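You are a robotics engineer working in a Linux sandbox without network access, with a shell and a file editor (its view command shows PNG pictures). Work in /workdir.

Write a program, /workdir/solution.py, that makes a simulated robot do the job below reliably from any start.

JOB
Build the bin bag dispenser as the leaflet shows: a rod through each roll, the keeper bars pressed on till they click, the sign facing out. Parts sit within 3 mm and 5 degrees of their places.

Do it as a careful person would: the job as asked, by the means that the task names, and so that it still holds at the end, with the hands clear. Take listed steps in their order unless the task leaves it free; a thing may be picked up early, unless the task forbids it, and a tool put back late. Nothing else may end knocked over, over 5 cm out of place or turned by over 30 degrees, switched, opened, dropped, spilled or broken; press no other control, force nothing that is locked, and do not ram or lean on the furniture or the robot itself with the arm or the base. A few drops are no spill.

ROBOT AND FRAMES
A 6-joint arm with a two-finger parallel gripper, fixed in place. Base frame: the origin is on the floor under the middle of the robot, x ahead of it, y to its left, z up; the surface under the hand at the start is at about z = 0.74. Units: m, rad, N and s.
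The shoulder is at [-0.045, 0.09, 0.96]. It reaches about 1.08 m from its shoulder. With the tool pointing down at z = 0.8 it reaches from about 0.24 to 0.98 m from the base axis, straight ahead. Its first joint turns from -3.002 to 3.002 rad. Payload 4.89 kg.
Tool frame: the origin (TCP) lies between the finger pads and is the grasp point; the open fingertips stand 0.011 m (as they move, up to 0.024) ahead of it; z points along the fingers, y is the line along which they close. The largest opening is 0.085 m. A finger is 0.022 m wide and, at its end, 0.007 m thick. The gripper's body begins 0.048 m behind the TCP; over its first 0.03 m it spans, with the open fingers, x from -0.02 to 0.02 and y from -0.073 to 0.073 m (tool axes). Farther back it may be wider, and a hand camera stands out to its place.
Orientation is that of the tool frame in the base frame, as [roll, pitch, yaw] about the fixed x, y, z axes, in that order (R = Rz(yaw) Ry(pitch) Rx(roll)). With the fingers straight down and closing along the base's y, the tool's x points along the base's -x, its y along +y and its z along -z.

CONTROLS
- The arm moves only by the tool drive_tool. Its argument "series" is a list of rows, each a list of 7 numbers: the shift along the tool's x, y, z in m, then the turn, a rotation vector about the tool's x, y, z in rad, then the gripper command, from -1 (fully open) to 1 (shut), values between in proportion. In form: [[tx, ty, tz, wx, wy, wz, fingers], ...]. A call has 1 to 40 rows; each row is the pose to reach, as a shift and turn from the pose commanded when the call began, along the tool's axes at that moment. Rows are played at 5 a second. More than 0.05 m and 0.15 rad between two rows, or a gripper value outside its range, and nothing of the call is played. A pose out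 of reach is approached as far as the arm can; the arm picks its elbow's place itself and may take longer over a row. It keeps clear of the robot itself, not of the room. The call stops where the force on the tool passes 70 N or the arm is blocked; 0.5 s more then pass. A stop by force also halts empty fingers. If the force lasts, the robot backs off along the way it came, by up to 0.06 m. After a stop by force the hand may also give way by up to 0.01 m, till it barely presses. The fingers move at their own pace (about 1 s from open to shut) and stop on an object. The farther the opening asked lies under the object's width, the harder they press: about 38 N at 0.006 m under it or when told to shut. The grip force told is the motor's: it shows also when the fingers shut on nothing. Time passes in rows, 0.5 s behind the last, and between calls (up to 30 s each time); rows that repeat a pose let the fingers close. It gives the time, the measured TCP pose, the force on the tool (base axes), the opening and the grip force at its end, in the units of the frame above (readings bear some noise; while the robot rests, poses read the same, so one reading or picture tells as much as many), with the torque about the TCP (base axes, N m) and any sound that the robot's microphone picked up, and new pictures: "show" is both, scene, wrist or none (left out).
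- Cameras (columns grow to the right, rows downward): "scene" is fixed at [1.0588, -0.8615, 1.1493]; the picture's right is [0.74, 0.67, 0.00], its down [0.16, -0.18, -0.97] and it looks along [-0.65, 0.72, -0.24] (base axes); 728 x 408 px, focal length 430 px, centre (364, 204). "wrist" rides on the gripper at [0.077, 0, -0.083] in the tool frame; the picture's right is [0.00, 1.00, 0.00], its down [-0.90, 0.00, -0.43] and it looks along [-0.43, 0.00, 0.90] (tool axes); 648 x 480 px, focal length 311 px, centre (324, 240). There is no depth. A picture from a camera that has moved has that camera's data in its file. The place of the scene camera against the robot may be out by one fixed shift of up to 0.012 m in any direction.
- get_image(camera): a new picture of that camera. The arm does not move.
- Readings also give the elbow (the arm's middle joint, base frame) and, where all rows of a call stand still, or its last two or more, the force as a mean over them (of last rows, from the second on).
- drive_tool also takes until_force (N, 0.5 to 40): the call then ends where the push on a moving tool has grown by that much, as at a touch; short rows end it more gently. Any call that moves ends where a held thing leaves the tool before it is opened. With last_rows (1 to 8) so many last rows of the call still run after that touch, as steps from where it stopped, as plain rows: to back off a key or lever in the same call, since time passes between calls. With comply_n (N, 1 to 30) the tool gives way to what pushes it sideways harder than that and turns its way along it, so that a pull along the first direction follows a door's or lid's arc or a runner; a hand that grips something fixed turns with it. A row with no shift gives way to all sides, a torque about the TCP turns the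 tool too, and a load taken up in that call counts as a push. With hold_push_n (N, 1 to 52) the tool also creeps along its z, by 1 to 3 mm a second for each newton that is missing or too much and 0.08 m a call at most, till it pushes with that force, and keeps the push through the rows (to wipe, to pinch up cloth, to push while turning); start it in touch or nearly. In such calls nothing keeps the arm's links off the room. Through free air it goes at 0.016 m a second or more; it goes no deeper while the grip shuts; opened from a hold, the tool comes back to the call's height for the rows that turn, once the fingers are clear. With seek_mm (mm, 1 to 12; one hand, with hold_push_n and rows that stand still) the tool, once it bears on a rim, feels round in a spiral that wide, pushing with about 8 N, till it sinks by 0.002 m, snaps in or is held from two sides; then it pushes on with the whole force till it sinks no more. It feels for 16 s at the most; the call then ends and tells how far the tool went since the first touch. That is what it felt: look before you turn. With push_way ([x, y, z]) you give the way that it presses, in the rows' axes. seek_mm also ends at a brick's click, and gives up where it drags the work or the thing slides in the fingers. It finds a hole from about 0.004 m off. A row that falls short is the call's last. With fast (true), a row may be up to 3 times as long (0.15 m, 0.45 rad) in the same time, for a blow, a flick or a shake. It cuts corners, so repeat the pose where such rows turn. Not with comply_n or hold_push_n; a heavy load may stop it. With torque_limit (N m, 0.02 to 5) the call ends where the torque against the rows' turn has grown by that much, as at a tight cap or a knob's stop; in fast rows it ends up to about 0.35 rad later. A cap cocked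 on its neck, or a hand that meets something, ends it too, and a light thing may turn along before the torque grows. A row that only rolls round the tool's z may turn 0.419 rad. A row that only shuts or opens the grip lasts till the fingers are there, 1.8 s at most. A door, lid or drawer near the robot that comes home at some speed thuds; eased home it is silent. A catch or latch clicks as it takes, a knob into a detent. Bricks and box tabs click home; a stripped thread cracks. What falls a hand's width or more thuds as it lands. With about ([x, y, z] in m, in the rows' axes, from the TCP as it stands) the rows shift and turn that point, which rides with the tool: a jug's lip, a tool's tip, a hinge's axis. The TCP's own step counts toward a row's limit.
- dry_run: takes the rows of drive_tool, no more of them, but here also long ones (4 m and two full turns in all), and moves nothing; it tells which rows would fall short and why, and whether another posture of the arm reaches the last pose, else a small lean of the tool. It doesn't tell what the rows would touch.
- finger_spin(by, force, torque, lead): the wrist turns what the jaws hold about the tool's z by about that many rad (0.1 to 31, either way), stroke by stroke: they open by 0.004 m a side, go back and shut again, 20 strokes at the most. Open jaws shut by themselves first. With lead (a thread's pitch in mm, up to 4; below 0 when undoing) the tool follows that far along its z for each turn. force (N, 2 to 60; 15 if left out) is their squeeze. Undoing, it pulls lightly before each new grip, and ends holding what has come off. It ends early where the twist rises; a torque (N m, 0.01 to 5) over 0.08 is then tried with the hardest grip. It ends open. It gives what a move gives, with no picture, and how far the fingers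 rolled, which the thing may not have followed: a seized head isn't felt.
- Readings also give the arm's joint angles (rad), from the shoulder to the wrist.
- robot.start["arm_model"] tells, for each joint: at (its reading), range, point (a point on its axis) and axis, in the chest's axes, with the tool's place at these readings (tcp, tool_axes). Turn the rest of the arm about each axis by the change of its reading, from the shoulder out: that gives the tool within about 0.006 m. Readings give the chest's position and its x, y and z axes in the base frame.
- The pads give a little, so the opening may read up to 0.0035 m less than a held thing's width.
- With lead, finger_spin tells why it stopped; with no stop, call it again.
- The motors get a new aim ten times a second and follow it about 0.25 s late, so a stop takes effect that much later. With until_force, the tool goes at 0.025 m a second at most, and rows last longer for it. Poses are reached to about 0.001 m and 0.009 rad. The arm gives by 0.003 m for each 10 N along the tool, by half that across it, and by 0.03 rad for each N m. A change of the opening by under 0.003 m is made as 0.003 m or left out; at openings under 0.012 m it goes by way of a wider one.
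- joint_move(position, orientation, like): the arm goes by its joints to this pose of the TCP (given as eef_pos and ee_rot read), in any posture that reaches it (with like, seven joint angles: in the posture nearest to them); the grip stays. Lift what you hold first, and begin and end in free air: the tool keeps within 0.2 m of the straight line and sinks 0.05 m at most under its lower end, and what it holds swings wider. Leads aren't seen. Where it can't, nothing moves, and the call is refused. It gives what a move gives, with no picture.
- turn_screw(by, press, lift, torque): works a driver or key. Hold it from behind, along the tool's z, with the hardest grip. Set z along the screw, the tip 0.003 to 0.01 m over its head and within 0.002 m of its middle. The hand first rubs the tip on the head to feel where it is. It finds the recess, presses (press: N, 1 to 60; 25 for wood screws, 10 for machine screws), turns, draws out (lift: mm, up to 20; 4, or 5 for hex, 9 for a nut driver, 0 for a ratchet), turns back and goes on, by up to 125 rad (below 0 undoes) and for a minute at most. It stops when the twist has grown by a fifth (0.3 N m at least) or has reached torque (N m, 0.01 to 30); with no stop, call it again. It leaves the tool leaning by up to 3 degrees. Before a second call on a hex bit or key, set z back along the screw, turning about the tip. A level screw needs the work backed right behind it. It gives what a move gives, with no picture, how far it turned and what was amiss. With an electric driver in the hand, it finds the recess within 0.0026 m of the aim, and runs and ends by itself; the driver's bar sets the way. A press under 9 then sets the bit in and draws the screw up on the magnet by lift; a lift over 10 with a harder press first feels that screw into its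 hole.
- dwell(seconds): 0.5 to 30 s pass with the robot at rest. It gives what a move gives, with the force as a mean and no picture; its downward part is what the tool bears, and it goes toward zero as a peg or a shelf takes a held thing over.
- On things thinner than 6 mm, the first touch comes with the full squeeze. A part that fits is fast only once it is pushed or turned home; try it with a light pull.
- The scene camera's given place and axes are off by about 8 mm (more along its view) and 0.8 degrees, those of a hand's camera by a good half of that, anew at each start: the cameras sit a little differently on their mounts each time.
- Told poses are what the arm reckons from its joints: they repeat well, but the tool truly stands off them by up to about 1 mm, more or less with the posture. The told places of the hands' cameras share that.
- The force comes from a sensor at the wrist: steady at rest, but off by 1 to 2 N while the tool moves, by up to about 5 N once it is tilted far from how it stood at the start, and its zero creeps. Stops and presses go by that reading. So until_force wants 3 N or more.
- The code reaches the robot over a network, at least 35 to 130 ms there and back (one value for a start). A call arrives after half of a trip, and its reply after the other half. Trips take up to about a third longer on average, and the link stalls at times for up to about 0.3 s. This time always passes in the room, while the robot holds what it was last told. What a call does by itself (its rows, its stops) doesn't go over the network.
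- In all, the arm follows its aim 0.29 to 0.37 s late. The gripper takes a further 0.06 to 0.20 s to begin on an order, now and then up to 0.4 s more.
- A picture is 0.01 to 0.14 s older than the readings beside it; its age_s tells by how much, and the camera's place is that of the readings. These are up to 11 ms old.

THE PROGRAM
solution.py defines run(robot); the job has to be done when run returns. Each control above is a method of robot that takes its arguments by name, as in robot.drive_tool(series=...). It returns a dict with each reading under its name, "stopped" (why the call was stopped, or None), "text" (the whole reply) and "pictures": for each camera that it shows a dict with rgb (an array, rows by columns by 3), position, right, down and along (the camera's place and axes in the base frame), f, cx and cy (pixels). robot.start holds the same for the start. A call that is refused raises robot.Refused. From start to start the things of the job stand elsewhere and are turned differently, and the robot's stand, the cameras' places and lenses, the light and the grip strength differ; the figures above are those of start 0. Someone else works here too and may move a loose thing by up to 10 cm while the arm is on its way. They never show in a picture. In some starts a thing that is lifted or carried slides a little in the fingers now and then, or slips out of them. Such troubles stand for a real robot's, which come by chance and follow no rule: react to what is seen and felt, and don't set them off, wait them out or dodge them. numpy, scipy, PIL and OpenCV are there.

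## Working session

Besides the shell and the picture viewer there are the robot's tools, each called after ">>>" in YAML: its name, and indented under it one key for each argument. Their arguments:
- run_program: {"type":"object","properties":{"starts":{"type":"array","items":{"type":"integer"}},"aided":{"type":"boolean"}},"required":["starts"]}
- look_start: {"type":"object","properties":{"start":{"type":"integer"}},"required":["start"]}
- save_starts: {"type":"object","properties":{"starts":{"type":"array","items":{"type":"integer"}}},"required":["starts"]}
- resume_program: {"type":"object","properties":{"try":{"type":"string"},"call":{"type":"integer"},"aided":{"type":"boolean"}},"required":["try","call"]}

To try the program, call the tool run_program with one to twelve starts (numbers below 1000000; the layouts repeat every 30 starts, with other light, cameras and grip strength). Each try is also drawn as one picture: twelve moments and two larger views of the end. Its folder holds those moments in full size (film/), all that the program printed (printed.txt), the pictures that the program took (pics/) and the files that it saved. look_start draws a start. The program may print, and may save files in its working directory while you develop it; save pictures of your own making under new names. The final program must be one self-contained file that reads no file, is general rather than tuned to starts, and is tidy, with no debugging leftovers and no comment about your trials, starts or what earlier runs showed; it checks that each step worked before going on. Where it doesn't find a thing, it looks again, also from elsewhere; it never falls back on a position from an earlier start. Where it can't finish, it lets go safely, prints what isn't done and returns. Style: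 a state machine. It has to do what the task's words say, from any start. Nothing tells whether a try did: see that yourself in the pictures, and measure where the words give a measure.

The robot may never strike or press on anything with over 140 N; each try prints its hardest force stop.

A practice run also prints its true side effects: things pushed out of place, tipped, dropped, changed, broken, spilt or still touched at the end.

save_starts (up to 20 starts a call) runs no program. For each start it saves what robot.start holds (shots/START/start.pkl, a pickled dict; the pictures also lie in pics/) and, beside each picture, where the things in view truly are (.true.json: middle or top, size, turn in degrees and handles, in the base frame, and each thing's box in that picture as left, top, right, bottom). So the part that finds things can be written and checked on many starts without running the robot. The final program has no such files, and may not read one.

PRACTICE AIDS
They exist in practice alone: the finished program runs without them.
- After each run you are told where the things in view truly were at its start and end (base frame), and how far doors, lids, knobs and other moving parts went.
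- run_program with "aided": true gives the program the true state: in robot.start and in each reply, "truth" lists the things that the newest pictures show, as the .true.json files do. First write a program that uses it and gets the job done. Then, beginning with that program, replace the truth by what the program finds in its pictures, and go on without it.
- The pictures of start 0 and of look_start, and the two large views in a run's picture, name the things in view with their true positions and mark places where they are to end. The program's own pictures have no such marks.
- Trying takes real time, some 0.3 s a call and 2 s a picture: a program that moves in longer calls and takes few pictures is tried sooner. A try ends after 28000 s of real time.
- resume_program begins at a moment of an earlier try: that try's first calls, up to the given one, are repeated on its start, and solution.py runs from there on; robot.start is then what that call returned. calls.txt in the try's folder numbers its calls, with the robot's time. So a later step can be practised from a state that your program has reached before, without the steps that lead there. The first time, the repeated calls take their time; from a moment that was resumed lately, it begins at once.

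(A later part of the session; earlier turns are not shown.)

>>> run_program:
  starts: [316,317,318,319,320,321,322,323]

```text
start 316: the program ran to its end; ended at 1012 s after 452 calls; force stops 0; side effects: none; picture: runs/056_start316/film.png
truly, at the start (base frame, m): dispenser base middle [0.501, 0.469, 0.752], turned -46.0 degrees; side plate middle [0.633, 0.357, 0.779], turned -45.0 degrees; side plate middle [0.665, 0.325, 0.779], turned -45.0 degrees; rod middle [0.297, 0.695, 0.76], turned -42.0 degrees; black bag roll middle [0.205, 0.793, 0.822], turned 122.0 degrees; rod middle [0.327, 0.668, 0.76], turned -42.0 degrees; green bag roll middle [0.296, 0.879, 0.822], turned -61.0 degrees; rod middle [0.356, 0.641, 0.76], turned -42.0 degrees; blue bag roll middle [0.108, 0.719, 0.822], turned 122.0 degrees; colour sign middle [0.697, 0.293, 0.764], turned -135.0 degrees; keeper bar middle [0.793, 0.15, 0.748], turned 129.0 degrees; keeper bar middle [0.841, 0.326, 0.748], turned -62.0 degrees
truly, at the end (base frame, m): dispenser base middle [0.501, 0.469, 0.752], turned -46.0 degrees; side plate middle [0.574, 0.407, 0.781], turned -46.0 degrees; side plate middle [0.443, 0.545, 0.781], turned -46.0 degrees; rod middle [0.457, 0.425, 0.796], turned 44.0 degrees; black bag roll middle [0.457, 0.426, 0.792], turned -136.0 degrees; rod middle [0.561, 0.525, 0.796], turned 44.0 degrees; green bag roll middle [0.509, 0.477, 0.792], turned 44.0 degrees; rod middle [0.509, 0.476, 0.796], turned -136.0 degrees; blue bag roll middle [0.56, 0.526, 0.792], turned -136.0 degrees; colour sign middle [0.419, 0.39, 0.766], turned -46.0 degrees; keeper bar middle [0.574, 0.407, 0.815], turned -46.0 degrees; keeper bar middle [0.443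, 0.545, 0.815], turned -46.0 degrees; dispenser leaflet middle [0.71, 0.638, 0.873], turned -51.0 degrees; plate rack middle [0.663, 0.327, 0.75], turned -45.0 degrees
Setback while trying to hang the roll in its notches: the part has slipped out of the fingers.
The dispenser is built.

start 317: the program ran to its end; ended at 991 s after 440 calls; force stops 0; side effects: none; picture: runs/056_start317/film.png
truly, at the start (base frame, m): dispenser base middle [0.439, 0.502, 0.752], turned -48.0 degrees; side plate middle [0.626, 0.43, 0.779], turned -59.0 degrees; side plate middle [0.649, 0.392, 0.779], turned -59.0 degrees; rod middle [0.274, 0.689, 0.76], turned -57.0 degrees; black bag roll middle [0.178, 0.782, 0.822], turned 141.0 degrees; rod middle [0.295, 0.655, 0.76], turned -57.0 degrees; green bag roll middle [0.315, 0.917, 0.822], turned 152.0 degrees; rod middle [0.317, 0.621, 0.76], turned -57.0 degrees; blue bag roll middle [0.124, 0.674, 0.822], turned 114.0 degrees; colour sign middle [0.672, 0.353, 0.764], turned -149.0 degrees; keeper bar middle [0.741, 0.316, 0.748], turned -38.0 degrees; keeper bar middle [0.709, 0.186, 0.748], turned -34.0 degrees; plate rack middle [0.649, 0.392, 0.75], turned -59.0 degrees
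truly, at the end (base frame, m): dispenser base middle [0.439, 0.502, 0.752], turned -48.0 degrees; side plate middle [0.51, 0.438, 0.781], turned -48.0 degrees; side plate middle [0.383, 0.579, 0.781], turned -48.0 degrees; rod middle [0.393, 0.461, 0.796], turned -138.0 degrees; black bag roll middle [0.395, 0.461, 0.792], turned 42.0 degrees; rod middle [0.5, 0.558, 0.796], turned 42.0 degrees; green bag roll middle [0.447, 0.508, 0.792], turned 42.0 degrees; rod middle [0.446, 0.51, 0.796], turned -138.0 degrees; blue bag roll middle [0.5, 0.557, 0.792], turned -138.0 degrees; colour sign middle [0.354, 0.426, 0.766], turned -48.0 degrees; keeper bar middle [0.383, 0.579, 0.815], turned 132.0 degrees; keeper bar middle [0.51, 0.438, 0.815], turned 132.0 degrees; plate rack middle [0.649, 0.392, 0.75], turned -59.0 degrees; dispenser leaflet middle [0.644, 0.727, 0.873], turned -43.0 degrees; rod rest middle [0.296, 0.654, 0.751], turned 33.0 degrees
The dispenser is built.

start 318: the program ran to its end; ended at 946 s after 418 calls; force stops 0; side effects: none; picture: runs/056_start318/film.png
truly, at the start (base frame, m): dispenser base middle [0.602, 0.404, 0.752], turned -49.0 degrees; side plate middle [0.728, 0.296, 0.779], turned -40.0 degrees; side plate middle [0.763, 0.268, 0.779], turned -40.0 degrees; rod middle [0.378, 0.534, 0.76], turned -36.0 degrees; black bag roll middle [0.255, 0.562, 0.822], turned -139.0 degrees; rod middle [0.41, 0.511, 0.76], turned -36.0 degrees; green bag roll middle [0.247, 0.692, 0.822], turned 142.0 degrees; rod middle [0.443, 0.487, 0.76], turned -36.0 degrees; blue bag roll middle [0.472, 0.74, 0.822], turned -6.0 degrees; colour sign middle [0.797, 0.239, 0.764], turned -130.0 degrees; keeper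 bar middle [0.825, 0.179, 0.748], turned -45.0 degrees; keeper bar middle [0.796, 0.092, 0.748], turned -48.0 degrees; rod rest middle [0.411, 0.51, 0.751], turned 54.0 degrees; slide clicker middle [0.159, 0.725, 0.749], turned -49.0 degrees; notepad middle [0.255, 0.813, 0.75], turned -35.0 degrees; travel mouse middle [0.074, 0.774, 0.754], turned -40.0 degrees
truly, at the end (base frame, m): dispenser base middle [0.602, 0.404, 0.752], turned -49.0 degrees; side plate middle [0.673, 0.339, 0.781], turned -49.0 degrees; side plate middle [0.547, 0.482, 0.781], turned -49.0 degrees; rod middle [0.61, 0.41, 0.796], turned 42.0 degrees; black bag roll middle [0.556, 0.363, 0.792], turned -139.0 degrees; rod middle [0.664, 0.458, 0.796], turned 42.0 degrees; green bag roll middle [0.609, 0.412, 0.792], turned -138.0 degrees; rod middle [0.556, 0.362, 0.796], turned 42.0 degrees; blue bag roll middle [0.663, 0.458, 0.792], turned -138.0 degrees; colour sign middle [0.516, 0.329, 0.766], turned -49.0 degrees; keeper bar middle [0.673, 0.339, 0.815], turned 131.0 degrees; keeper bar middle [0.547, 0.482, 0.815], turned 131.0 degrees; dispenser leaflet middle [0.801, 0.564, 0.873], turned -47.0 degrees; plate rack middle [0.761, 0.269, 0.75], turned -40.0 degrees; rod rest middle [0.411, 0.51, 0.751], turned 54.0 degrees
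The dispenser is built.

start 319: the program ran to its end; ended at 906 s after 422 calls; force stops 0; side effects: none; picture: runs/056_start319/film.png
truly, at the start (base frame, m): dispenser base middle [0.561, 0.488, 0.752], turned -45.0 degrees; side plate middle [0.695, 0.381, 0.779], turned -51.0 degrees; side plate middle [0.723, 0.347, 0.779], turned -51.0 degrees; rod middle [0.374, 0.682, 0.76], turned -51.0 degrees; black bag roll middle [0.478, 0.857, 0.822], turned 40.0 degrees; rod middle [0.399, 0.651, 0.76], turned -51.0 degrees; green bag roll middle [0.274, 0.694, 0.822], turned -73.0 degrees; rod middle [0.425, 0.62, 0.76], turned -51.0 degrees; blue bag roll middle [0.197, 0.624, 0.822], turned -98.0 degrees; colour sign middle [0.752, 0.312, 0.764], turned -141.0 degrees; keeper bar middle [0.792, 0.231, 0.748], turned -45.0 degrees; keeper bar middle [0.865, 0.202, 0.748], turned 119.0 degrees; slide clicker middle [0.124, 0.76, 0.749], turned -49.0 degrees; travel mouse middle [0.039, 0.81, 0.754], turned -40.0 degrees; earbud case middle [0.124, 0.887, 0.751], turned -53.0 degrees; notepad middle [0.219, 0.849, 0.75], turned -35.0 degrees
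truly, at the end (base frame, m): dispenser base middle [0.561, 0.488, 0.752], turned -45.0 degrees; side plate middle [0.635, 0.428, 0.781], turned -45.0 degrees; side plate middle [0.501, 0.562, 0.781], turned -45.0 degrees; rod middle [0.569, 0.495, 0.796], turned 45.0 degrees; black bag roll middle [0.518, 0.445, 0.792], turned -135.0 degrees; rod middle [0.619, 0.547, 0.796], turned 45.0 degrees; green bag roll middle [0.569, 0.495, 0.792], turned 45.0 degrees; rod middle [0.518, 0.444, 0.796], turned 45.0 degrees; blue bag roll middle [0.619, 0.546, 0.792], turned 46.0 degrees; colour sign middle [0.48, 0.407, 0.766], turned -45.0 degrees; keeper bar middle [0.635, 0.428, 0.815], turned -45.0 degrees; keeper bar middle [0.501, 0.562, 0.815], turned 135.0 degrees; dispenser leaflet middle [0.747, 0.648, 0.873], turned -45.0 degrees; plate rack middle [0.724, 0.345, 0.75], turned -51.0 degrees; rod rest middle [0.4, 0.65, 0.751], turned 39.0 degrees
The dispenser is built.

start 320: the program ran to its end; ended at 975 s after 414 calls; force stops 0; side effects: none; picture: runs/056_start320/film.png
truly, at the start (base frame, m): dispenser base middle [0.403, 0.398, 0.752], turned -48.0 degrees; side plate middle [0.469, 0.208, 0.779], turned -55.0 degrees; side plate middle [0.495, 0.172, 0.779], turned -55.0 degrees; rod middle [0.191, 0.553, 0.76], turned -31.0 degrees; black bag roll middle [0.388, 0.725, 0.822], turned 33.0 degrees; rod middle [0.225, 0.532, 0.76], turned -31.0 degrees; green bag roll middle [0.269, 0.801, 0.822], turned 70.0 degrees; rod middle [0.259, 0.512, 0.76], turned -31.0 degrees; blue bag roll middle [0.06, 0.592, 0.822], turned 54.0 degrees; colour sign middle [0.521, 0.135, 0.764], turned -145.0 degrees; keeper bar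 middle [0.625, 0.144, 0.748], turned -51.0 degrees; keeper bar middle [0.733, 0.15, 0.748], turned -56.0 degrees; plate rack middle [0.495, 0.172, 0.75], turned -55.0 degrees
truly, at the end (base frame, m): dispenser base middle [0.403, 0.398, 0.752], turned -48.0 degrees; side plate middle [0.474, 0.334, 0.781], turned -48.0 degrees; side plate middle [0.348, 0.476, 0.781], turned -48.0 degrees; rod middle [0.356, 0.357, 0.796], turned 42.0 degrees; black bag roll middle [0.356, 0.358, 0.792], turned -138.0 degrees; rod middle [0.464, 0.453, 0.796], turned 42.0 degrees; green bag roll middle [0.41, 0.406, 0.792], turned -138.0 degrees; rod middle [0.409, 0.406, 0.796], turned 42.0 degrees; blue bag roll middle [0.464, 0.453, 0.792], turned -138.0 degrees; colour sign middle [0.317, 0.323, 0.766], turned -49.0 degrees; keeper bar middle [0.348, 0.476, 0.815], turned 132.0 degrees; keeper bar middle [0.474, 0.334, 0.815], turned -48.0 degrees; dispenser leaflet middle [0.618, 0.563, 0.873], turned -45.0 degrees; plate rack middle [0.495, 0.172, 0.75], turned -55.0 degrees; rod rest middle [0.225, 0.532, 0.751], turned 59.0 degrees
The dispenser is built.

start 321: the program ran to its end; ended at 924 s after 414 calls; force stops 0; side effects: none; picture: runs/056_start321/film.png
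truly, at the start (base frame, m): dispenser base middle [0.496, 0.55, 0.752], turned 139.0 degrees; side plate middle [0.622, 0.424, 0.779], turned -30.0 degrees; side plate middle [0.661, 0.401, 0.779], turned -30.0 degrees; rod middle [0.323, 0.736, 0.76], turned -46.0 degrees; black bag roll middle [0.122, 0.707, 0.822], turned -141.0 degrees; rod middle [0.35, 0.707, 0.76], turned -46.0 degrees; green bag roll middle [0.306, 0.875, 0.822], turned -159.0 degrees; rod middle [0.378, 0.678, 0.76], turned -46.0 degrees; blue bag roll middle [0.201, 0.756, 0.822], turned 101.0 degrees; colour sign middle [0.7, 0.379, 0.764], turned -120.0 degrees; keeper bar middle [0.783, 0.356, 0.748], turned -43.0 degrees; keeper bar middle [0.738, 0.237, 0.748], turned -39.0 degrees; rod rest middle [0.351, 0.706, 0.751], turned 44.0 degrees; slide clicker middle [0.088, 0.866, 0.749], turned -49.0 degrees
truly, at the end (base frame, m): dispenser base middle [0.496, 0.55, 0.752], turned 139.0 degrees; side plate middle [0.418, 0.606, 0.781], turned -41.0 degrees; side plate middle [0.561, 0.481, 0.781], turned -41.0 degrees; rod middle [0.489, 0.543, 0.796], turned 49.0 degrees; black bag roll middle [0.537, 0.597, 0.792], turned -131.0 degrees; rod middle [0.441, 0.489, 0.796], turned -131.0 degrees; green bag roll middle [0.488, 0.543, 0.792], turned 49.0 degrees; rod middle [0.537, 0.598, 0.796], turned -131.0 degrees; blue bag roll middle [0.442, 0.489, 0.792], turned 49.0 degrees; colour sign middle [0.571, 0.636, 0.766], turned 139.0 degrees; keeper bar middle [0.561, 0.481, 0.815], turned 139.0 degrees; keeper bar middle [0.418, 0.606, 0.815], turned -41.0 degrees; rod rest middle [0.351, 0.707, 0.751], turned 44.0 degrees; dispenser leaflet middle [0.705, 0.705, 0.873],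 turned -47.0 degrees; plate rack middle [0.66, 0.402, 0.75], turned -30.0 degrees
The dispenser is built.

start 322: the program ran to its end; ended at 912 s after 415 calls; force stops 0; side effects: none; picture: runs/056_start322/film.png
truly, at the start (base frame, m): dispenser base middle [0.443, 0.33, 0.752], turned -50.0 degrees; side plate middle [0.527, 0.182, 0.779], turned -48.0 degrees; side plate middle [0.557, 0.149, 0.779], turned -48.0 degrees; rod middle [0.256, 0.502, 0.76], turned -50.0 degrees; black bag roll middle [0.205, 0.636, 0.822], turned -65.0 degrees; rod middle [0.282, 0.471, 0.76], turned -50.0 degrees; green bag roll middle [0.341, 0.79, 0.822], turned 119.0 degrees; rod middle [0.308, 0.441, 0.76], turned -50.0 degrees; blue bag roll middle [0.08, 0.567, 0.822], turned 80.0 degrees; colour sign middle [0.587, 0.116, 0.764], turned -138.0 degrees; keeper bar middle [0.636, 0.069, 0.748], turned -56.0 degrees; keeper bar middle [0.725, 0.013, 0.748], turned 164.0 degrees; rod rest middle [0.283, 0.47, 0.751], turned 40.0 degrees; dispenser leaflet middle [0.562, 0.581, 0.873], turned -48.0 degrees; slide clicker middle [0.018, 0.654, 0.749], turned -49.0 degrees
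truly, at the end (base frame, m): dispenser base middle [0.443, 0.33, 0.752], turned -50.0 degrees; side plate middle [0.512, 0.264, 0.781], turned -50.0 degrees; side plate middle [0.39, 0.409, 0.781], turned -50.0 degrees; rod middle [0.396, 0.29, 0.796], turned 40.0 degrees; black bag roll middle [0.395, 0.29, 0.792], turned -140.0 degrees; rod middle [0.505, 0.383, 0.796], turned -140.0 degrees; green bag roll middle [0.451, 0.336, 0.792], turned 40.0 degrees; rod middle [0.451, 0.338, 0.796], turned -140.0 degrees; blue bag roll middle [0.505, 0.383, 0.792], turned 40.0 degrees; colour sign middle [0.356, 0.256, 0.766], turned -50.0 degrees; keeper bar middle [0.39, 0.409, 0.815], turned -50.0 degrees; keeper bar middle [0.512, 0.264, 0.815], turned 130.0 degrees; plate rack middle [0.556, 0.15, 0.75], turned -48.0 degrees; dispenser leaflet middle [0.562, 0.581, 0.873], turned -48.0 degrees; rod rest middle [0.282, 0.471, 0.751], turned 40.0 degrees
The dispenser is built.

start 323: the program ran to its end; ended at 1041 s after 462 calls; force stops 0; side effects: none; picture: runs/056_start323/film.png
truly, at the start (base frame, m): dispenser base middle [0.611, 0.414, 0.752], turned -47.0 degrees; side plate middle [0.689, 0.265, 0.779], turned -38.0 degrees; side plate middle [0.724, 0.237, 0.779], turned -38.0 degrees; rod middle [0.372, 0.549, 0.76], turned -36.0 degrees; black bag roll middle [0.269, 0.59, 0.822], turned -135.0 degrees; rod middle [0.404, 0.526, 0.76], turned -36.0 degrees; green bag roll middle [0.369, 0.702, 0.822], turned -28.0 degrees; rod middle [0.437, 0.502, 0.76], turned -36.0 degrees; blue bag roll middle [0.243, 0.717, 0.822], turned -43.0 degrees; colour sign middle [0.759, 0.209, 0.764], turned -128.0 degrees; keeper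 bar middle [0.81, 0.18, 0.748], turned -45.0 degrees; keeper bar middle [0.95, 0.159, 0.748], turned 0.0 degrees; plate rack middle [0.724, 0.237, 0.75], turned -38.0 degrees
truly, at the end (base frame, m): dispenser base middle [0.611, 0.414, 0.752], turned -47.0 degrees; side plate middle [0.684, 0.352, 0.781], turned -47.0 degrees; side plate middle [0.554, 0.49, 0.781], turned -46.0 degrees; rod middle [0.619, 0.422, 0.796], turned -137.0 degrees; black bag roll middle [0.567, 0.373, 0.792], turned -137.0 degrees; rod middle [0.671, 0.472, 0.796], turned 44.0 degrees; green bag roll middle [0.619, 0.422, 0.792], turned 43.0 degrees; rod middle [0.567, 0.372, 0.796], turned 43.0 degrees; blue bag roll middle [0.671, 0.472, 0.792], turned -137.0 degrees; colour sign middle [0.528, 0.336, 0.766], turned -47.0 degrees; keeper bar middle [0.554, 0.49, 0.815], turned 133.0 degrees; keeper bar middle [0.684, 0.352, 0.815], turned 134.0 degrees; plate rack middle [0.724, 0.237, 0.75], turned -38.0 degrees; dispenser leaflet middle [0.757, 0.622, 0.873], turned -47.0 degrees
Setback while trying to thread a rod into the roll: the part has slipped out of the fingers.
The dispenser is built.
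```

```bash
cd /workdir && cat dev/chk.py && python dev/chk.py <<'EOF'
316 501 469 -46 | 574 407 443 545 457 425 457 426 561 525 509 477 509 476 560 526 419 390 574 407 443 545
317 439 502 -48 | 510 438 383 579 393 461 395 461 500 558 447 508 446 510 500 557 354 426 383 579 510 438
318 602 404 -49 | 673 339 547 482 610 410 556 363 664 458 609 412 556 362 663 458 516 329 673 339 547 482
319 561 488 -45 | 635 428 501 562 569 495 518 445 619 547 569 495 518 444 619 546 480 407 635 428 501 562
320 403 398 -48 | 474 334 348 476 356 357 356 358 464 453 410 406 409 406 464 453 317 323 348 476 474 334
321 496 550 139 | 418 606 561 481 489 543 537 597 441 489 488 543 537 598 442 489 571 636 561 481 418 606
322 443 330 -50 | 512 264 390 409 396 290 395 290 505 383 451 336 451 338 505 383 356 256 390 409 512 264
323 611 414 -47 | 684 352 554 490 619 422 567 373 671 472 619 422 567 372 671 472 528 336 554 490 684 352
EOF
```

```text
"""lines: start base_x base_y base_yaw | plate plate rod black rod green rod blue sign keeper keeper (x y in mm)"""
import sys,numpy as np
P=[(-95,0),(95,0)]; R=[(0,-72),(0,0),(0,72)]
want=[('plate',P),('plate',P),('rod',R),('black',R[:1]),('rod',R),('green',R[1:2]),('rod',R),('blue',R[2:]),('sign',[(0,-124)]),('keeper',P),('keeper',P)]
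for line in sys.stdin:
    v=[float(a) for a in line.replace('|',' ').split()]
    if not v: continue
    b=np.array(v[1:3]); q=np.reshape(v[4:],(-1,2)); best=None
    for yaw in np.radians(v[3]+np.linspace(-.5,.5,11)):
        M=np.array([[np.cos(yaw),np.sin(yaw)],[-np.sin(yaw),np.cos(yaw)]])
        e=[min(np.linalg.norm(M@(p-b)-(0,10)-w) for w in ws) for p,(n,ws) in zip(q,want)]
        s=sum(x*x for x,(n,_) in zip(e,want) if n in('plate','sign','keeper'))
        if best is None or s<best[0]: best=s,e
    e=best[1]; print(int(v[0]),'worst %.1f mm (%s)'%(max(e),want[int(np.argmax(e))][0]),np.round(e,1).tolist())
316 worst 1.5 mm (rod) [0.3, 0.4, 1.5, 0.9, 0.8, 1.3, 0.8, 0.6, 0.7, 0.3, 0.4]
317 worst 2.2 mm (black) [0.1, 0.4, 0.4, 2.2, 1.2, 0.9, 1.4, 0.2, 0.2, 0.4, 0.1]
318 worst 1.5 mm (green) [0.8, 0.2, 0.8, 0.6, 0.4, 1.5, 1.2, 0.6, 0.4, 0.8, 0.2]
319 worst 1.2 mm (black) [0.3, 0.3, 0.9, 1.2, 1.0, 0.9, 0.9, 0.0, 0.6, 0.3, 0.3]
320 worst 2.0 mm (rod) [0.8, 0.5, 0.6, 1.2, 0.8, 1.5, 2.0, 0.8, 0.8, 0.5, 0.8]
321 worst 1.5 mm (green) [1.0, 1.1, 0.7, 0.4, 1.2, 1.5, 1.4, 0.7, 0.2, 1.1, 1.0]
322 worst 1.6 mm (rod) [0.3, 0.6, 0.4, 0.6, 0.7, 0.6, 1.6, 0.7, 0.6, 0.6, 0.3]
323 worst 1.9 mm (black) [0.6, 0.9, 1.4, 1.9, 1.8, 1.4, 1.2, 1.8, 0.2, 0.9, 0.6]
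```

>>> run_program:
  starts: [324,325,326,327,328,329,357,354]

```text
start 324: the program ran to its end; ended at 1054 s after 440 calls; force stops 0; side effects: none; picture: runs/057_start324/film.png
truly, at the start (base frame, m): dispenser base middle [0.512, 0.417, 0.752], turned 51.0 degrees; side plate middle [0.617, 0.257, 0.779], turned -43.0 degrees; side plate middle [0.65, 0.227, 0.779], turned -43.0 degrees; rod middle [0.324, 0.602, 0.76], turned -43.0 degrees; black bag roll middle [0.293, 0.672, 0.822], turned -38.0 degrees; rod middle [0.353, 0.574, 0.76], turned -43.0 degrees; green bag roll middle [0.208, 0.595, 0.822], turned 132.0 degrees; rod middle [0.382, 0.547, 0.76], turned -43.0 degrees; blue bag roll middle [0.408, 0.764, 0.822], turned 83.0 degrees; colour sign middle [0.683, 0.196, 0.764], turned -133.0 degrees; keeper bar middle [0.726, 0.165, 0.748], turned -49.0 degrees; keeper bar middle [0.788, 0.076, 0.748], turned -7.0 degrees; rod rest middle [0.354, 0.574, 0.751], turned 47.0 degrees; dispenser leaflet middle [0.67, 0.641, 0.873], turned -46.0 degrees
truly, at the end (base frame, m): dispenser base middle [0.512, 0.417, 0.752], turned 51.0 degrees; side plate middle [0.564, 0.497, 0.781], turned 51.0 degrees; side plate middle [0.445, 0.349, 0.781], turned 51.0 degrees; rod middle [0.505, 0.423, 0.796], turned 141.0 degrees; black bag roll middle [0.56, 0.377, 0.792], turned -39.0 degrees; rod middle [0.449, 0.469, 0.796], turned 141.0 degrees; green bag roll middle [0.505, 0.423, 0.792], turned 142.0 degrees; rod middle [0.56, 0.378, 0.796], turned 141.0 degrees; blue bag roll middle [0.449, 0.468, 0.792], turned 142.0 degrees; colour sign middle [0.601, 0.345, 0.766], turned 51.0 degrees; keeper bar middle [0.445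, 0.349, 0.815], turned 51.0 degrees; keeper bar middle [0.564, 0.497, 0.815], turned 51.0 degrees; dispenser leaflet middle [0.67, 0.641, 0.873], turned -46.0 degrees; rod rest middle [0.354, 0.574, 0.751], turned 47.0 degrees; plate rack middle [0.65, 0.226, 0.75], turned -43.0 degrees
Setback while trying to lay a roll in the rack: the blue roll sits askew in the fingers.
The dispenser is built.

start 325: the program ran to its end; ended at 1195 s after 503 calls; force stops 0; side effects: none; picture: runs/057_start325/film.png
truly, at the start (base frame, m): dispenser base middle [0.551, 0.457, 0.752], turned 138.0 degrees; side plate middle [0.618, 0.289, 0.779], turned -50.0 degrees; side plate middle [0.647, 0.254, 0.779], turned -50.0 degrees; rod middle [0.361, 0.622, 0.76], turned -42.0 degrees; black bag roll middle [0.184, 0.642, 0.822], turned -142.0 degrees; rod middle [0.391, 0.595, 0.76], turned -42.0 degrees; green bag roll middle [0.286, 0.77, 0.822], turned -151.0 degrees; rod middle [0.42, 0.569, 0.76], turned -42.0 degrees; blue bag roll middle [0.437, 0.797, 0.822], turned 50.0 degrees; colour sign middle [0.675, 0.219, 0.764], turned -140.0 degrees; keeper bar middle [0.751, 0.215, 0.748], turned -41.0 degrees; keeper bar middle [0.796, 0.114, 0.748], turned -16.0 degrees; slide clicker middle [0.124, 0.76, 0.749], turned -49.0 degrees; travel mouse middle [0.039, 0.81, 0.754], turned -40.0 degrees; notepad middle [0.219, 0.849, 0.75], turned -35.0 degrees; earbud case middle [0.124, 0.887, 0.751], turned -53.0 degrees
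truly, at the end (base frame, m): dispenser base middle [0.551, 0.457, 0.752], turned 138.0 degrees; side plate middle [0.473, 0.513, 0.781], turned -42.0 degrees; side plate middle [0.614, 0.385, 0.781], turned 138.0 degrees; rod middle [0.592, 0.502, 0.796], turned -132.0 degrees; black bag roll middle [0.592, 0.501, 0.792], turned 47.0 degrees; rod middle [0.495, 0.396, 0.796], turned 47.0 degrees; green bag roll middle [0.544, 0.448, 0.792], turned -132.0 degrees; rod middle [0.543, 0.449, 0.796], turned 48.0 degrees; blue bag roll middle [0.494, 0.396, 0.792], turned 47.0 degrees; colour sign middle [0.627, 0.541, 0.766], turned 138.0 degrees; keeper bar middle [0.614, 0.385, 0.815], turned -42.0 degrees; keeper bar middle [0.473, 0.513, 0.815], turned 138.0 degrees; rod rest middle [0.392, 0.594, 0.751], turned 48.0 degrees; dispenser leaflet middle [0.766, 0.615, 0.873], turned -41.0 degrees; plate rack middle [0.647, 0.254, 0.75], turned -50.0 degrees
Setback while trying to hang the roll in its notches: the part has slipped out of the fingers.
Setback while trying to lay a roll in the rack: the black roll sits askew in the fingers.
The dispenser is built.

start 326: the program ran to its end; ended at 977 s after 418 calls; force stops 0; side effects: none; picture: runs/057_start326/film.png
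truly, at the start (base frame, m): dispenser base middle [0.575, 0.467, 0.752], turned -36.0 degrees; side plate middle [0.717, 0.374, 0.779], turned -47.0 degrees; side plate middle [0.747, 0.341, 0.779], turned -47.0 degrees; rod middle [0.365, 0.625, 0.76], turned -38.0 degrees; black bag roll middle [0.28, 0.737, 0.822], turned 41.0 degrees; rod middle [0.396, 0.6, 0.76], turned -38.0 degrees; green bag roll middle [0.435, 0.787, 0.822], turned -147.0 degrees; rod middle [0.428, 0.576, 0.76], turned -38.0 degrees; blue bag roll middle [0.225, 0.628, 0.822], turned 9.0 degrees; colour sign middle [0.778, 0.308, 0.764], turned -137.0 degrees; keeper bar middle [0.768, 0.207, 0.748], turned -54.0 degrees; keeper bar middle [0.819, 0.131, 0.748], turned -24.0 degrees; slide clicker middle [0.159, 0.795, 0.749], turned -49.0 degrees; travel mouse middle [0.074, 0.845, 0.754], turned -40.0 degrees; rod rest middle [0.397, 0.6, 0.751], turned 52.0 degrees; notepad middle [0.255, 0.884, 0.75], turned -35.0 degrees
truly, at the end (base frame, m): dispenser base middle [0.575, 0.467, 0.752], turned -36.0 degrees; side plate middle [0.658, 0.419, 0.781], turned -36.0 degrees; side plate middle [0.505, 0.532, 0.781], turned -36.0 degrees; rod middle [0.539, 0.417, 0.796], turned -126.0 degrees; black bag roll middle [0.539, 0.418, 0.792], turned 54.0 degrees; rod middle [0.624, 0.534, 0.796], turned 54.0 degrees; green bag roll middle [0.581, 0.475, 0.792], turned -126.0 degrees; rod middle [0.581, 0.476, 0.796], turned -126.0 degrees; blue bag roll middle [0.624, 0.534, 0.792], turned -127.0 degrees; colour sign middle [0.508, 0.375, 0.766], turned -36.0 degrees; keeper bar middle [0.505, 0.532, 0.815], turned -37.0 degrees; keeper bar middle [0.658, 0.419, 0.815], turned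 143.0 degrees; dispenser leaflet middle [0.731, 0.672, 0.873], turned -45.0 degrees; plate rack middle [0.748, 0.341, 0.75], turned -47.0 degrees; rod rest middle [0.397, 0.6, 0.751], turned 52.0 degrees
The dispenser is built.

start 327: the program ran to its end; ended at 1085 s after 479 calls; force stops 0; side effects: none; picture: runs/057_start327/film.png
truly, at the start (base frame, m): dispenser base middle [0.452, 0.39, 0.752], turned 133.0 degrees; side plate middle [0.571, 0.259, 0.779], turned -62.0 degrees; side plate middle [0.592, 0.219, 0.779], turned -62.0 degrees; rod middle [0.253, 0.566, 0.76], turned -39.0 degrees; black bag roll middle [0.254, 0.695, 0.822], turned -103.0 degrees; rod middle [0.284, 0.541, 0.76], turned -39.0 degrees; green bag roll middle [0.127, 0.604, 0.822], turned 93.0 degrees; rod middle [0.315, 0.515, 0.76], turned -39.0 degrees; blue bag roll middle [0.249, 0.309, 0.822], turned 96.0 degrees; colour sign middle [0.613, 0.18, 0.764], turned -152.0 degrees; keeper bar middle [0.738, 0.139, 0.748], turned -48.0 degrees; keeper bar middle [0.605, 0.063, 0.748], turned -45.0 degrees; slide clicker middle [-0.018, 0.689, 0.749], turned -49.0 degrees; rod rest middle [0.285, 0.54, 0.751], turned 51.0 degrees; notepad middle [0.078, 0.778, 0.75], turned -35.0 degrees; travel mouse middle [-0.103, 0.739, 0.754], turned -40.0 degrees
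truly, at the end (base frame, m): dispenser base middle [0.452, 0.39, 0.752], turned 133.0 degrees; side plate middle [0.38, 0.453, 0.781], turned -47.0 degrees; side plate middle [0.509, 0.313, 0.781], turned 133.0 degrees; rod middle [0.445, 0.382, 0.796], turned 43.0 degrees; black bag roll middle [0.497, 0.432, 0.792], turned -137.0 degrees; rod middle [0.393, 0.333, 0.796], turned 43.0 degrees; green bag roll middle [0.446, 0.383, 0.792], turned -137.0 degrees; rod middle [0.498, 0.432, 0.796], turned -137.0 degrees; blue bag roll middle [0.392, 0.333, 0.792], turned 43.0 degrees; colour sign middle [0.535, 0.468, 0.766], turned 133.0 degrees; keeper bar middle [0.38, 0.453, 0.815], turned 133.0 degrees; keeper bar middle [0.509, 0.313, 0.815], turned 133.0 degrees; dispenser leaflet middle [0.625, 0.569, 0.873], turned -45.0 degrees; rod rest middle [0.285, 0.54, 0.751], turned 51.0 degrees; plate rack middle [0.592, 0.22, 0.75], turned -62.0 degrees
Setback while trying to hang the roll in its notches: the part has slipped out of the fingers.
The dispenser is built.

start 328: the program ran to its end; ended at 946 s after 432 calls; force stops 0; side effects: none; picture: runs/057_start328/film.png
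truly, at the start (base frame, m): dispenser base middle [0.572, 0.463, 0.752], turned -51.0 degrees; side plate middle [0.653, 0.29, 0.779], turned -41.0 degrees; side plate middle [0.687, 0.26, 0.779], turned -41.0 degrees; rod middle [0.336, 0.582, 0.76], turned -37.0 degrees; black bag roll middle [0.459, 0.699, 0.822], turned 146.0 degrees; rod middle [0.368, 0.558, 0.76], turned -37.0 degrees; green bag roll middle [0.51, 0.829, 0.822], turned 131.0 degrees; rod middle [0.4, 0.534, 0.76], turned -37.0 degrees; blue bag roll middle [0.166, 0.644, 0.822], turned 64.0 degrees; colour sign middle [0.721, 0.231, 0.764], turned -131.0 degrees; keeper bar middle [0.766, 0.195, 0.748], turned -48.0 degrees; keeper bar middle [0.789, 0.119, 0.748], turned -48.0 degrees; rod rest middle [0.369, 0.557, 0.751], turned 53.0 degrees; slide clicker middle [0.124, 0.76, 0.749], turned -49.0 degrees; notepad middle [0.219, 0.849, 0.75], turned -35.0 degrees; earbud case middle [0.124, 0.887, 0.751], turned -53.0 degrees
truly, at the end (base frame, m): dispenser base middle [0.572, 0.463, 0.752], turned -51.0 degrees; side plate middle [0.64, 0.396, 0.781], turned -51.0 degrees; side plate middle [0.521, 0.544, 0.781], turned -51.0 degrees; rod middle [0.524, 0.425, 0.796], turned -141.0 degrees; black bag roll middle [0.525, 0.426, 0.792], turned 39.0 degrees; rod middle [0.637, 0.514, 0.796], turned 39.0 degrees; green bag roll middle [0.581, 0.471, 0.792], turned -141.0 degrees; rod middle [0.581, 0.47, 0.796], turned -141.0 degrees; blue bag roll middle [0.637, 0.515, 0.792], turned 39.0 degrees; colour sign middle [0.484, 0.392, 0.766], turned -51.0 degrees; keeper bar middle [0.521, 0.544, 0.815], turned 129.0 degrees; keeper bar middle [0.64, 0.396, 0.815], turned -51.0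 degrees; dispenser leaflet middle [0.762, 0.636, 0.873], turned -44.0 degrees; plate rack middle [0.687, 0.26, 0.75], turned -41.0 degrees; rod rest middle [0.369, 0.557, 0.751], turned 54.0 degrees
The dispenser is built.

start 329: the program ran to its end; ended at 1007 s after 434 calls; force stops 0; side effects: none; picture: runs/057_start329/film.png
truly, at the start (base frame, m): dispenser base middle [0.514, 0.423, 0.752], turned -51.0 degrees; side plate middle [0.656, 0.325, 0.779], turned -44.0 degrees; side plate middle [0.689, 0.294, 0.779], turned -44.0 degrees; rod middle [0.329, 0.617, 0.76], turned -39.0 degrees; black bag roll middle [0.555, 0.776, 0.822], turned -180.0 degrees; rod middle [0.361, 0.592, 0.76], turned -39.0 degrees; green bag roll middle [0.426, 0.779, 0.822], turned 76.0 degrees; rod middle [0.392, 0.567, 0.76], turned -39.0 degrees; blue bag roll middle [0.237, 0.647, 0.822], turned 32.0 degrees; colour sign middle [0.721, 0.263, 0.764], turned -134.0 degrees; keeper bar middle [0.773, 0.229, 0.748], turned -40.0 degrees; keeper bar middle [0.812, 0.153, 0.748], turned -38.0 degrees; slide clicker middle [0.124, 0.76, 0.749], turned -49.0 degrees; rod rest middle [0.362, 0.591, 0.751], turned 51.0 degrees; travel mouse middle [0.039, 0.81, 0.754], turned -40.0 degrees; notepad middle [0.219, 0.849, 0.75], turned -35.0 degrees
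truly, at the end (base frame, m): dispenser base middle [0.514, 0.423, 0.752], turned -51.0 degrees; side plate middle [0.581, 0.355, 0.781], turned -51.0 degrees; side plate middle [0.462, 0.503, 0.781], turned -51.0 degrees; rod middle [0.522, 0.429, 0.796], turned -141.0 degrees; black bag roll middle [0.465, 0.384, 0.792], turned -141.0 degrees; rod middle [0.578, 0.474, 0.796], turned 39.0 degrees; green bag roll middle [0.521, 0.429, 0.792], turned 39.0 degrees; rod middle [0.465, 0.385, 0.796], turned -141.0 degrees; blue bag roll middle [0.577, 0.474, 0.792], turned 39.0 degrees; colour sign middle [0.424, 0.352, 0.766], turned -51.0 degrees; keeper bar middle [0.581, 0.355, 0.815], turned -51.0 degrees; keeper bar middle [0.462, 0.503, 0.815], turned 129.0 degrees; plate rack middle [0.688, 0.295, 0.75], turned -44.0 degrees; dispenser leaflet middle [0.775, 0.561, 0.873], turned -47.0 degrees; rod rest middle [0.361, 0.591, 0.751], turned 51.0 degrees
Setback while trying to press a keeper bar on: the fingers did not shut on the keeper bar.
The dispenser is built.

start 357: the program ran to its end; ended at 1141 s after 521 calls; force stops 0; side effects: none; picture: runs/057_start357/film.png
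truly, at the start (base frame, m): dispenser base middle [0.452, 0.39, 0.752], turned 133.0 degrees; side plate middle [0.571, 0.259, 0.779], turned -62.0 degrees; side plate middle [0.592, 0.219, 0.779], turned -62.0 degrees; rod middle [0.253, 0.566, 0.76], turned -39.0 degrees; black bag roll middle [0.254, 0.695, 0.822], turned -103.0 degrees; rod middle [0.284, 0.541, 0.76], turned -39.0 degrees; green bag roll middle [0.127, 0.604, 0.822], turned 93.0 degrees; rod middle [0.315, 0.515, 0.76], turned -39.0 degrees; blue bag roll middle [0.249, 0.309, 0.822], turned 96.0 degrees; colour sign middle [0.613, 0.18, 0.764], turned -152.0 degrees; keeper bar middle [0.738, 0.139, 0.748], turned -48.0 degrees; keeper bar middle [0.605, 0.063, 0.748], turned -45.0 degrees; slide clicker middle [-0.018, 0.689, 0.749], turned -49.0 degrees; travel mouse middle [-0.103, 0.739, 0.754], turned -40.0 degrees; notepad middle [0.078, 0.778, 0.75], turned -35.0 degrees; earbud case middle [-0.018, 0.817, 0.751], turned -53.0 degrees
truly, at the end (base frame, m): dispenser base middle [0.452, 0.39, 0.752], turned 133.0 degrees; side plate middle [0.38, 0.453, 0.781], turned -47.0 degrees; side plate middle [0.509, 0.313, 0.781], turned 133.0 degrees; rod middle [0.445, 0.383, 0.796], turned 43.0 degrees; black bag roll middle [0.498, 0.431, 0.792], turned -137.0 degrees; rod middle [0.393, 0.334, 0.796], turned 43.0 degrees; green bag roll middle [0.445, 0.384, 0.792], turned -137.0 degrees; rod middle [0.498, 0.432, 0.796], turned 43.0 degrees; blue bag roll middle [0.392, 0.334, 0.792], turned 43.0 degrees; colour sign middle [0.536, 0.467, 0.766], turned 133.0 degrees; keeper bar middle [0.38, 0.453, 0.815], turned 133.0 degrees; keeper bar middle [0.509, 0.313, 0.815], turned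 133.0 degrees; dispenser leaflet middle [0.625, 0.569, 0.873], turned -45.0 degrees; rod rest middle [0.285, 0.54, 0.751], turned 51.0 degrees; plate rack middle [0.593, 0.218, 0.75], turned -62.0 degrees
Setback while trying to thread a rod into the roll: there is no room to thread the rod.
Setback while trying to hang the roll in its notches: the part has slipped out of the fingers.
The dispenser is built.

start 354: the program ran to its end; ended at 1233 s after 526 calls; force stops 0; side effects: none; picture: runs/057_start354/film.png
truly, at the start (base frame, m): dispenser base middle [0.512, 0.417, 0.752], turned 51.0 degrees; side plate middle [0.617, 0.257, 0.779], turned -43.0 degrees; side plate middle [0.65, 0.227, 0.779], turned -43.0 degrees; rod middle [0.324, 0.602, 0.76], turned -43.0 degrees; black bag roll middle [0.293, 0.672, 0.822], turned -38.0 degrees; rod middle [0.353, 0.574, 0.76], turned -43.0 degrees; green bag roll middle [0.208, 0.595, 0.822], turned 132.0 degrees; rod middle [0.382, 0.547, 0.76], turned -43.0 degrees; blue bag roll middle [0.408, 0.764, 0.822], turned 83.0 degrees; colour sign middle [0.683, 0.196, 0.764], turned -133.0 degrees; keeper bar middle [0.726, 0.165, 0.748], turned -49.0 degrees; keeper bar middle [0.788, 0.076, 0.748], turned -7.0 degrees; plate rack middle [0.65, 0.227, 0.75], turned -43.0 degrees; dispenser leaflet middle [0.67, 0.641, 0.873], turned -46.0 degrees; rod rest middle [0.354, 0.574, 0.751], turned 47.0 degrees
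truly, at the end (base frame, m): dispenser base middle [0.512, 0.417, 0.752], turned 51.0 degrees; side plate middle [0.564, 0.497, 0.781], turned 51.0 degrees; side plate middle [0.445, 0.349, 0.781], turned 51.0 degrees; rod middle [0.505, 0.424, 0.796], turned 141.0 degrees; black bag roll middle [0.562, 0.378, 0.792], turned 141.0 degrees; rod middle [0.449, 0.469, 0.796], turned 141.0 degrees; green bag roll middle [0.503, 0.424, 0.792], turned 141.0 degrees; rod middle [0.561, 0.378, 0.796], turned -39.0 degrees; blue bag roll middle [0.448, 0.469, 0.792], turned 141.0 degrees; colour sign middle [0.6, 0.346, 0.766], turned 51.0 degrees; keeper bar middle [0.445, 0.349, 0.815], turned 51.0 degrees; keeper bar middle [0.564, 0.497, 0.815], turned -129.0 degrees; dispenser leaflet middle [0.67, 0.641, 0.873], turned -46.0 degrees; rod rest middle [0.354, 0.573, 0.751], turned 47.0 degrees; plate rack middle [0.65, 0.226, 0.75], turned -43.0 degrees
Setback while trying to thread a rod into the roll: the part has slipped out of the fingers.
The dispenser is built.
```

```bash
cd /workdir && python dev/chk.py <<'EOF'
324 512 417 51 | 564 497 445 349 505 423 560 377 449 469 505 423 560 378 449 468 601 345 445 349 564 497
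325 551 457 138 | 473 513 614 385 592 502 592 501 495 396 544 448 543 449 494 396 627 541 614 385 473 513
326 575 467 -36 | 658 419 505 532 539 417 539 418 624 534 581 475 581 476 624 534 508 375 505 532 658 419
327 452 390 133 | 380 453 509 313 445 382 497 432 393 333 446 383 498 432 392 333 535 468 380 453 509 313
328 572 463 -51 | 640 396 521 544 524 425 525 426 637 514 581 471 581 470 637 515 484 392 521 544 640 396
329 514 423 -51 | 581 355 462 503 522 429 465 384 578 474 521 429 465 385 577 474 424 352 581 355 462 503
357 452 390 133 | 380 453 509 313 445 383 498 431 393 334 445 384 498 432 392 334 536 467 380 453 509 313
354 512 417 51 | 564 497 445 349 505 424 562 378 449 469 503 424 561 378 448 469 600 346 445 349 564 497
EOF
cat runs/057_start325/printed.txt; ls runs/057_start325 runs/057_start325/film; cmp solution.py /tmp/solution_056.py && echo same
```

```text
324 worst 1.2 mm (black) [0.4, 0.4, 0.8, 1.2, 1.1, 0.8, 0.4, 1.0, 0.6, 0.4, 0.4]
325 worst 2.0 mm (black) [1.0, 1.0, 1.1, 2.0, 1.0, 1.6, 1.4, 1.9, 0.7, 1.0, 1.0]
326 worst 1.2 mm (black) [0.7, 0.8, 0.8, 1.2, 1.1, 0.1, 1.0, 1.1, 0.7, 0.8, 0.7]
327 worst 1.7 mm (rod) [0.1, 0.5, 1.3, 0.5, 1.7, 1.4, 0.5, 1.3, 0.8, 0.1, 0.5]
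328 worst 2.3 mm (black) [1.0, 1.0, 0.9, 2.3, 1.2, 2.1, 1.4, 1.3, 0.9, 1.0, 1.0]
329 worst 1.1 mm (sign) [0.2, 0.6, 0.3, 0.7, 0.3, 0.8, 1.0, 1.0, 1.1, 0.2, 0.6]
357 worst 1.4 mm (rod) [0.4, 0.3, 0.4, 1.0, 1.4, 0.8, 0.4, 0.6, 0.2, 0.4, 0.3]
354 worst 1.7 mm (black) [0.4, 0.4, 1.1, 1.7, 1.1, 1.4, 0.7, 0.6, 0.9, 0.4, 0.4]
Setback while trying to hang the roll in its notches: the part has slipped out of the fingers.
Setback while trying to lay a roll in the rack: the black roll sits askew in the fingers.
The dispenser is built.
runs/057_start325:
calls.txt
film
film.png
pics
printed.txt
solution.py

runs/057_start325/film:
00_0s.png
01_43s.png
02_96s.png
03_144s.png
04_214s.png
05_299s.png
06_374s.png
07_524s.png
08_728s.png
09_949s.png
10_1056s.png
11_1195s.png
same
```

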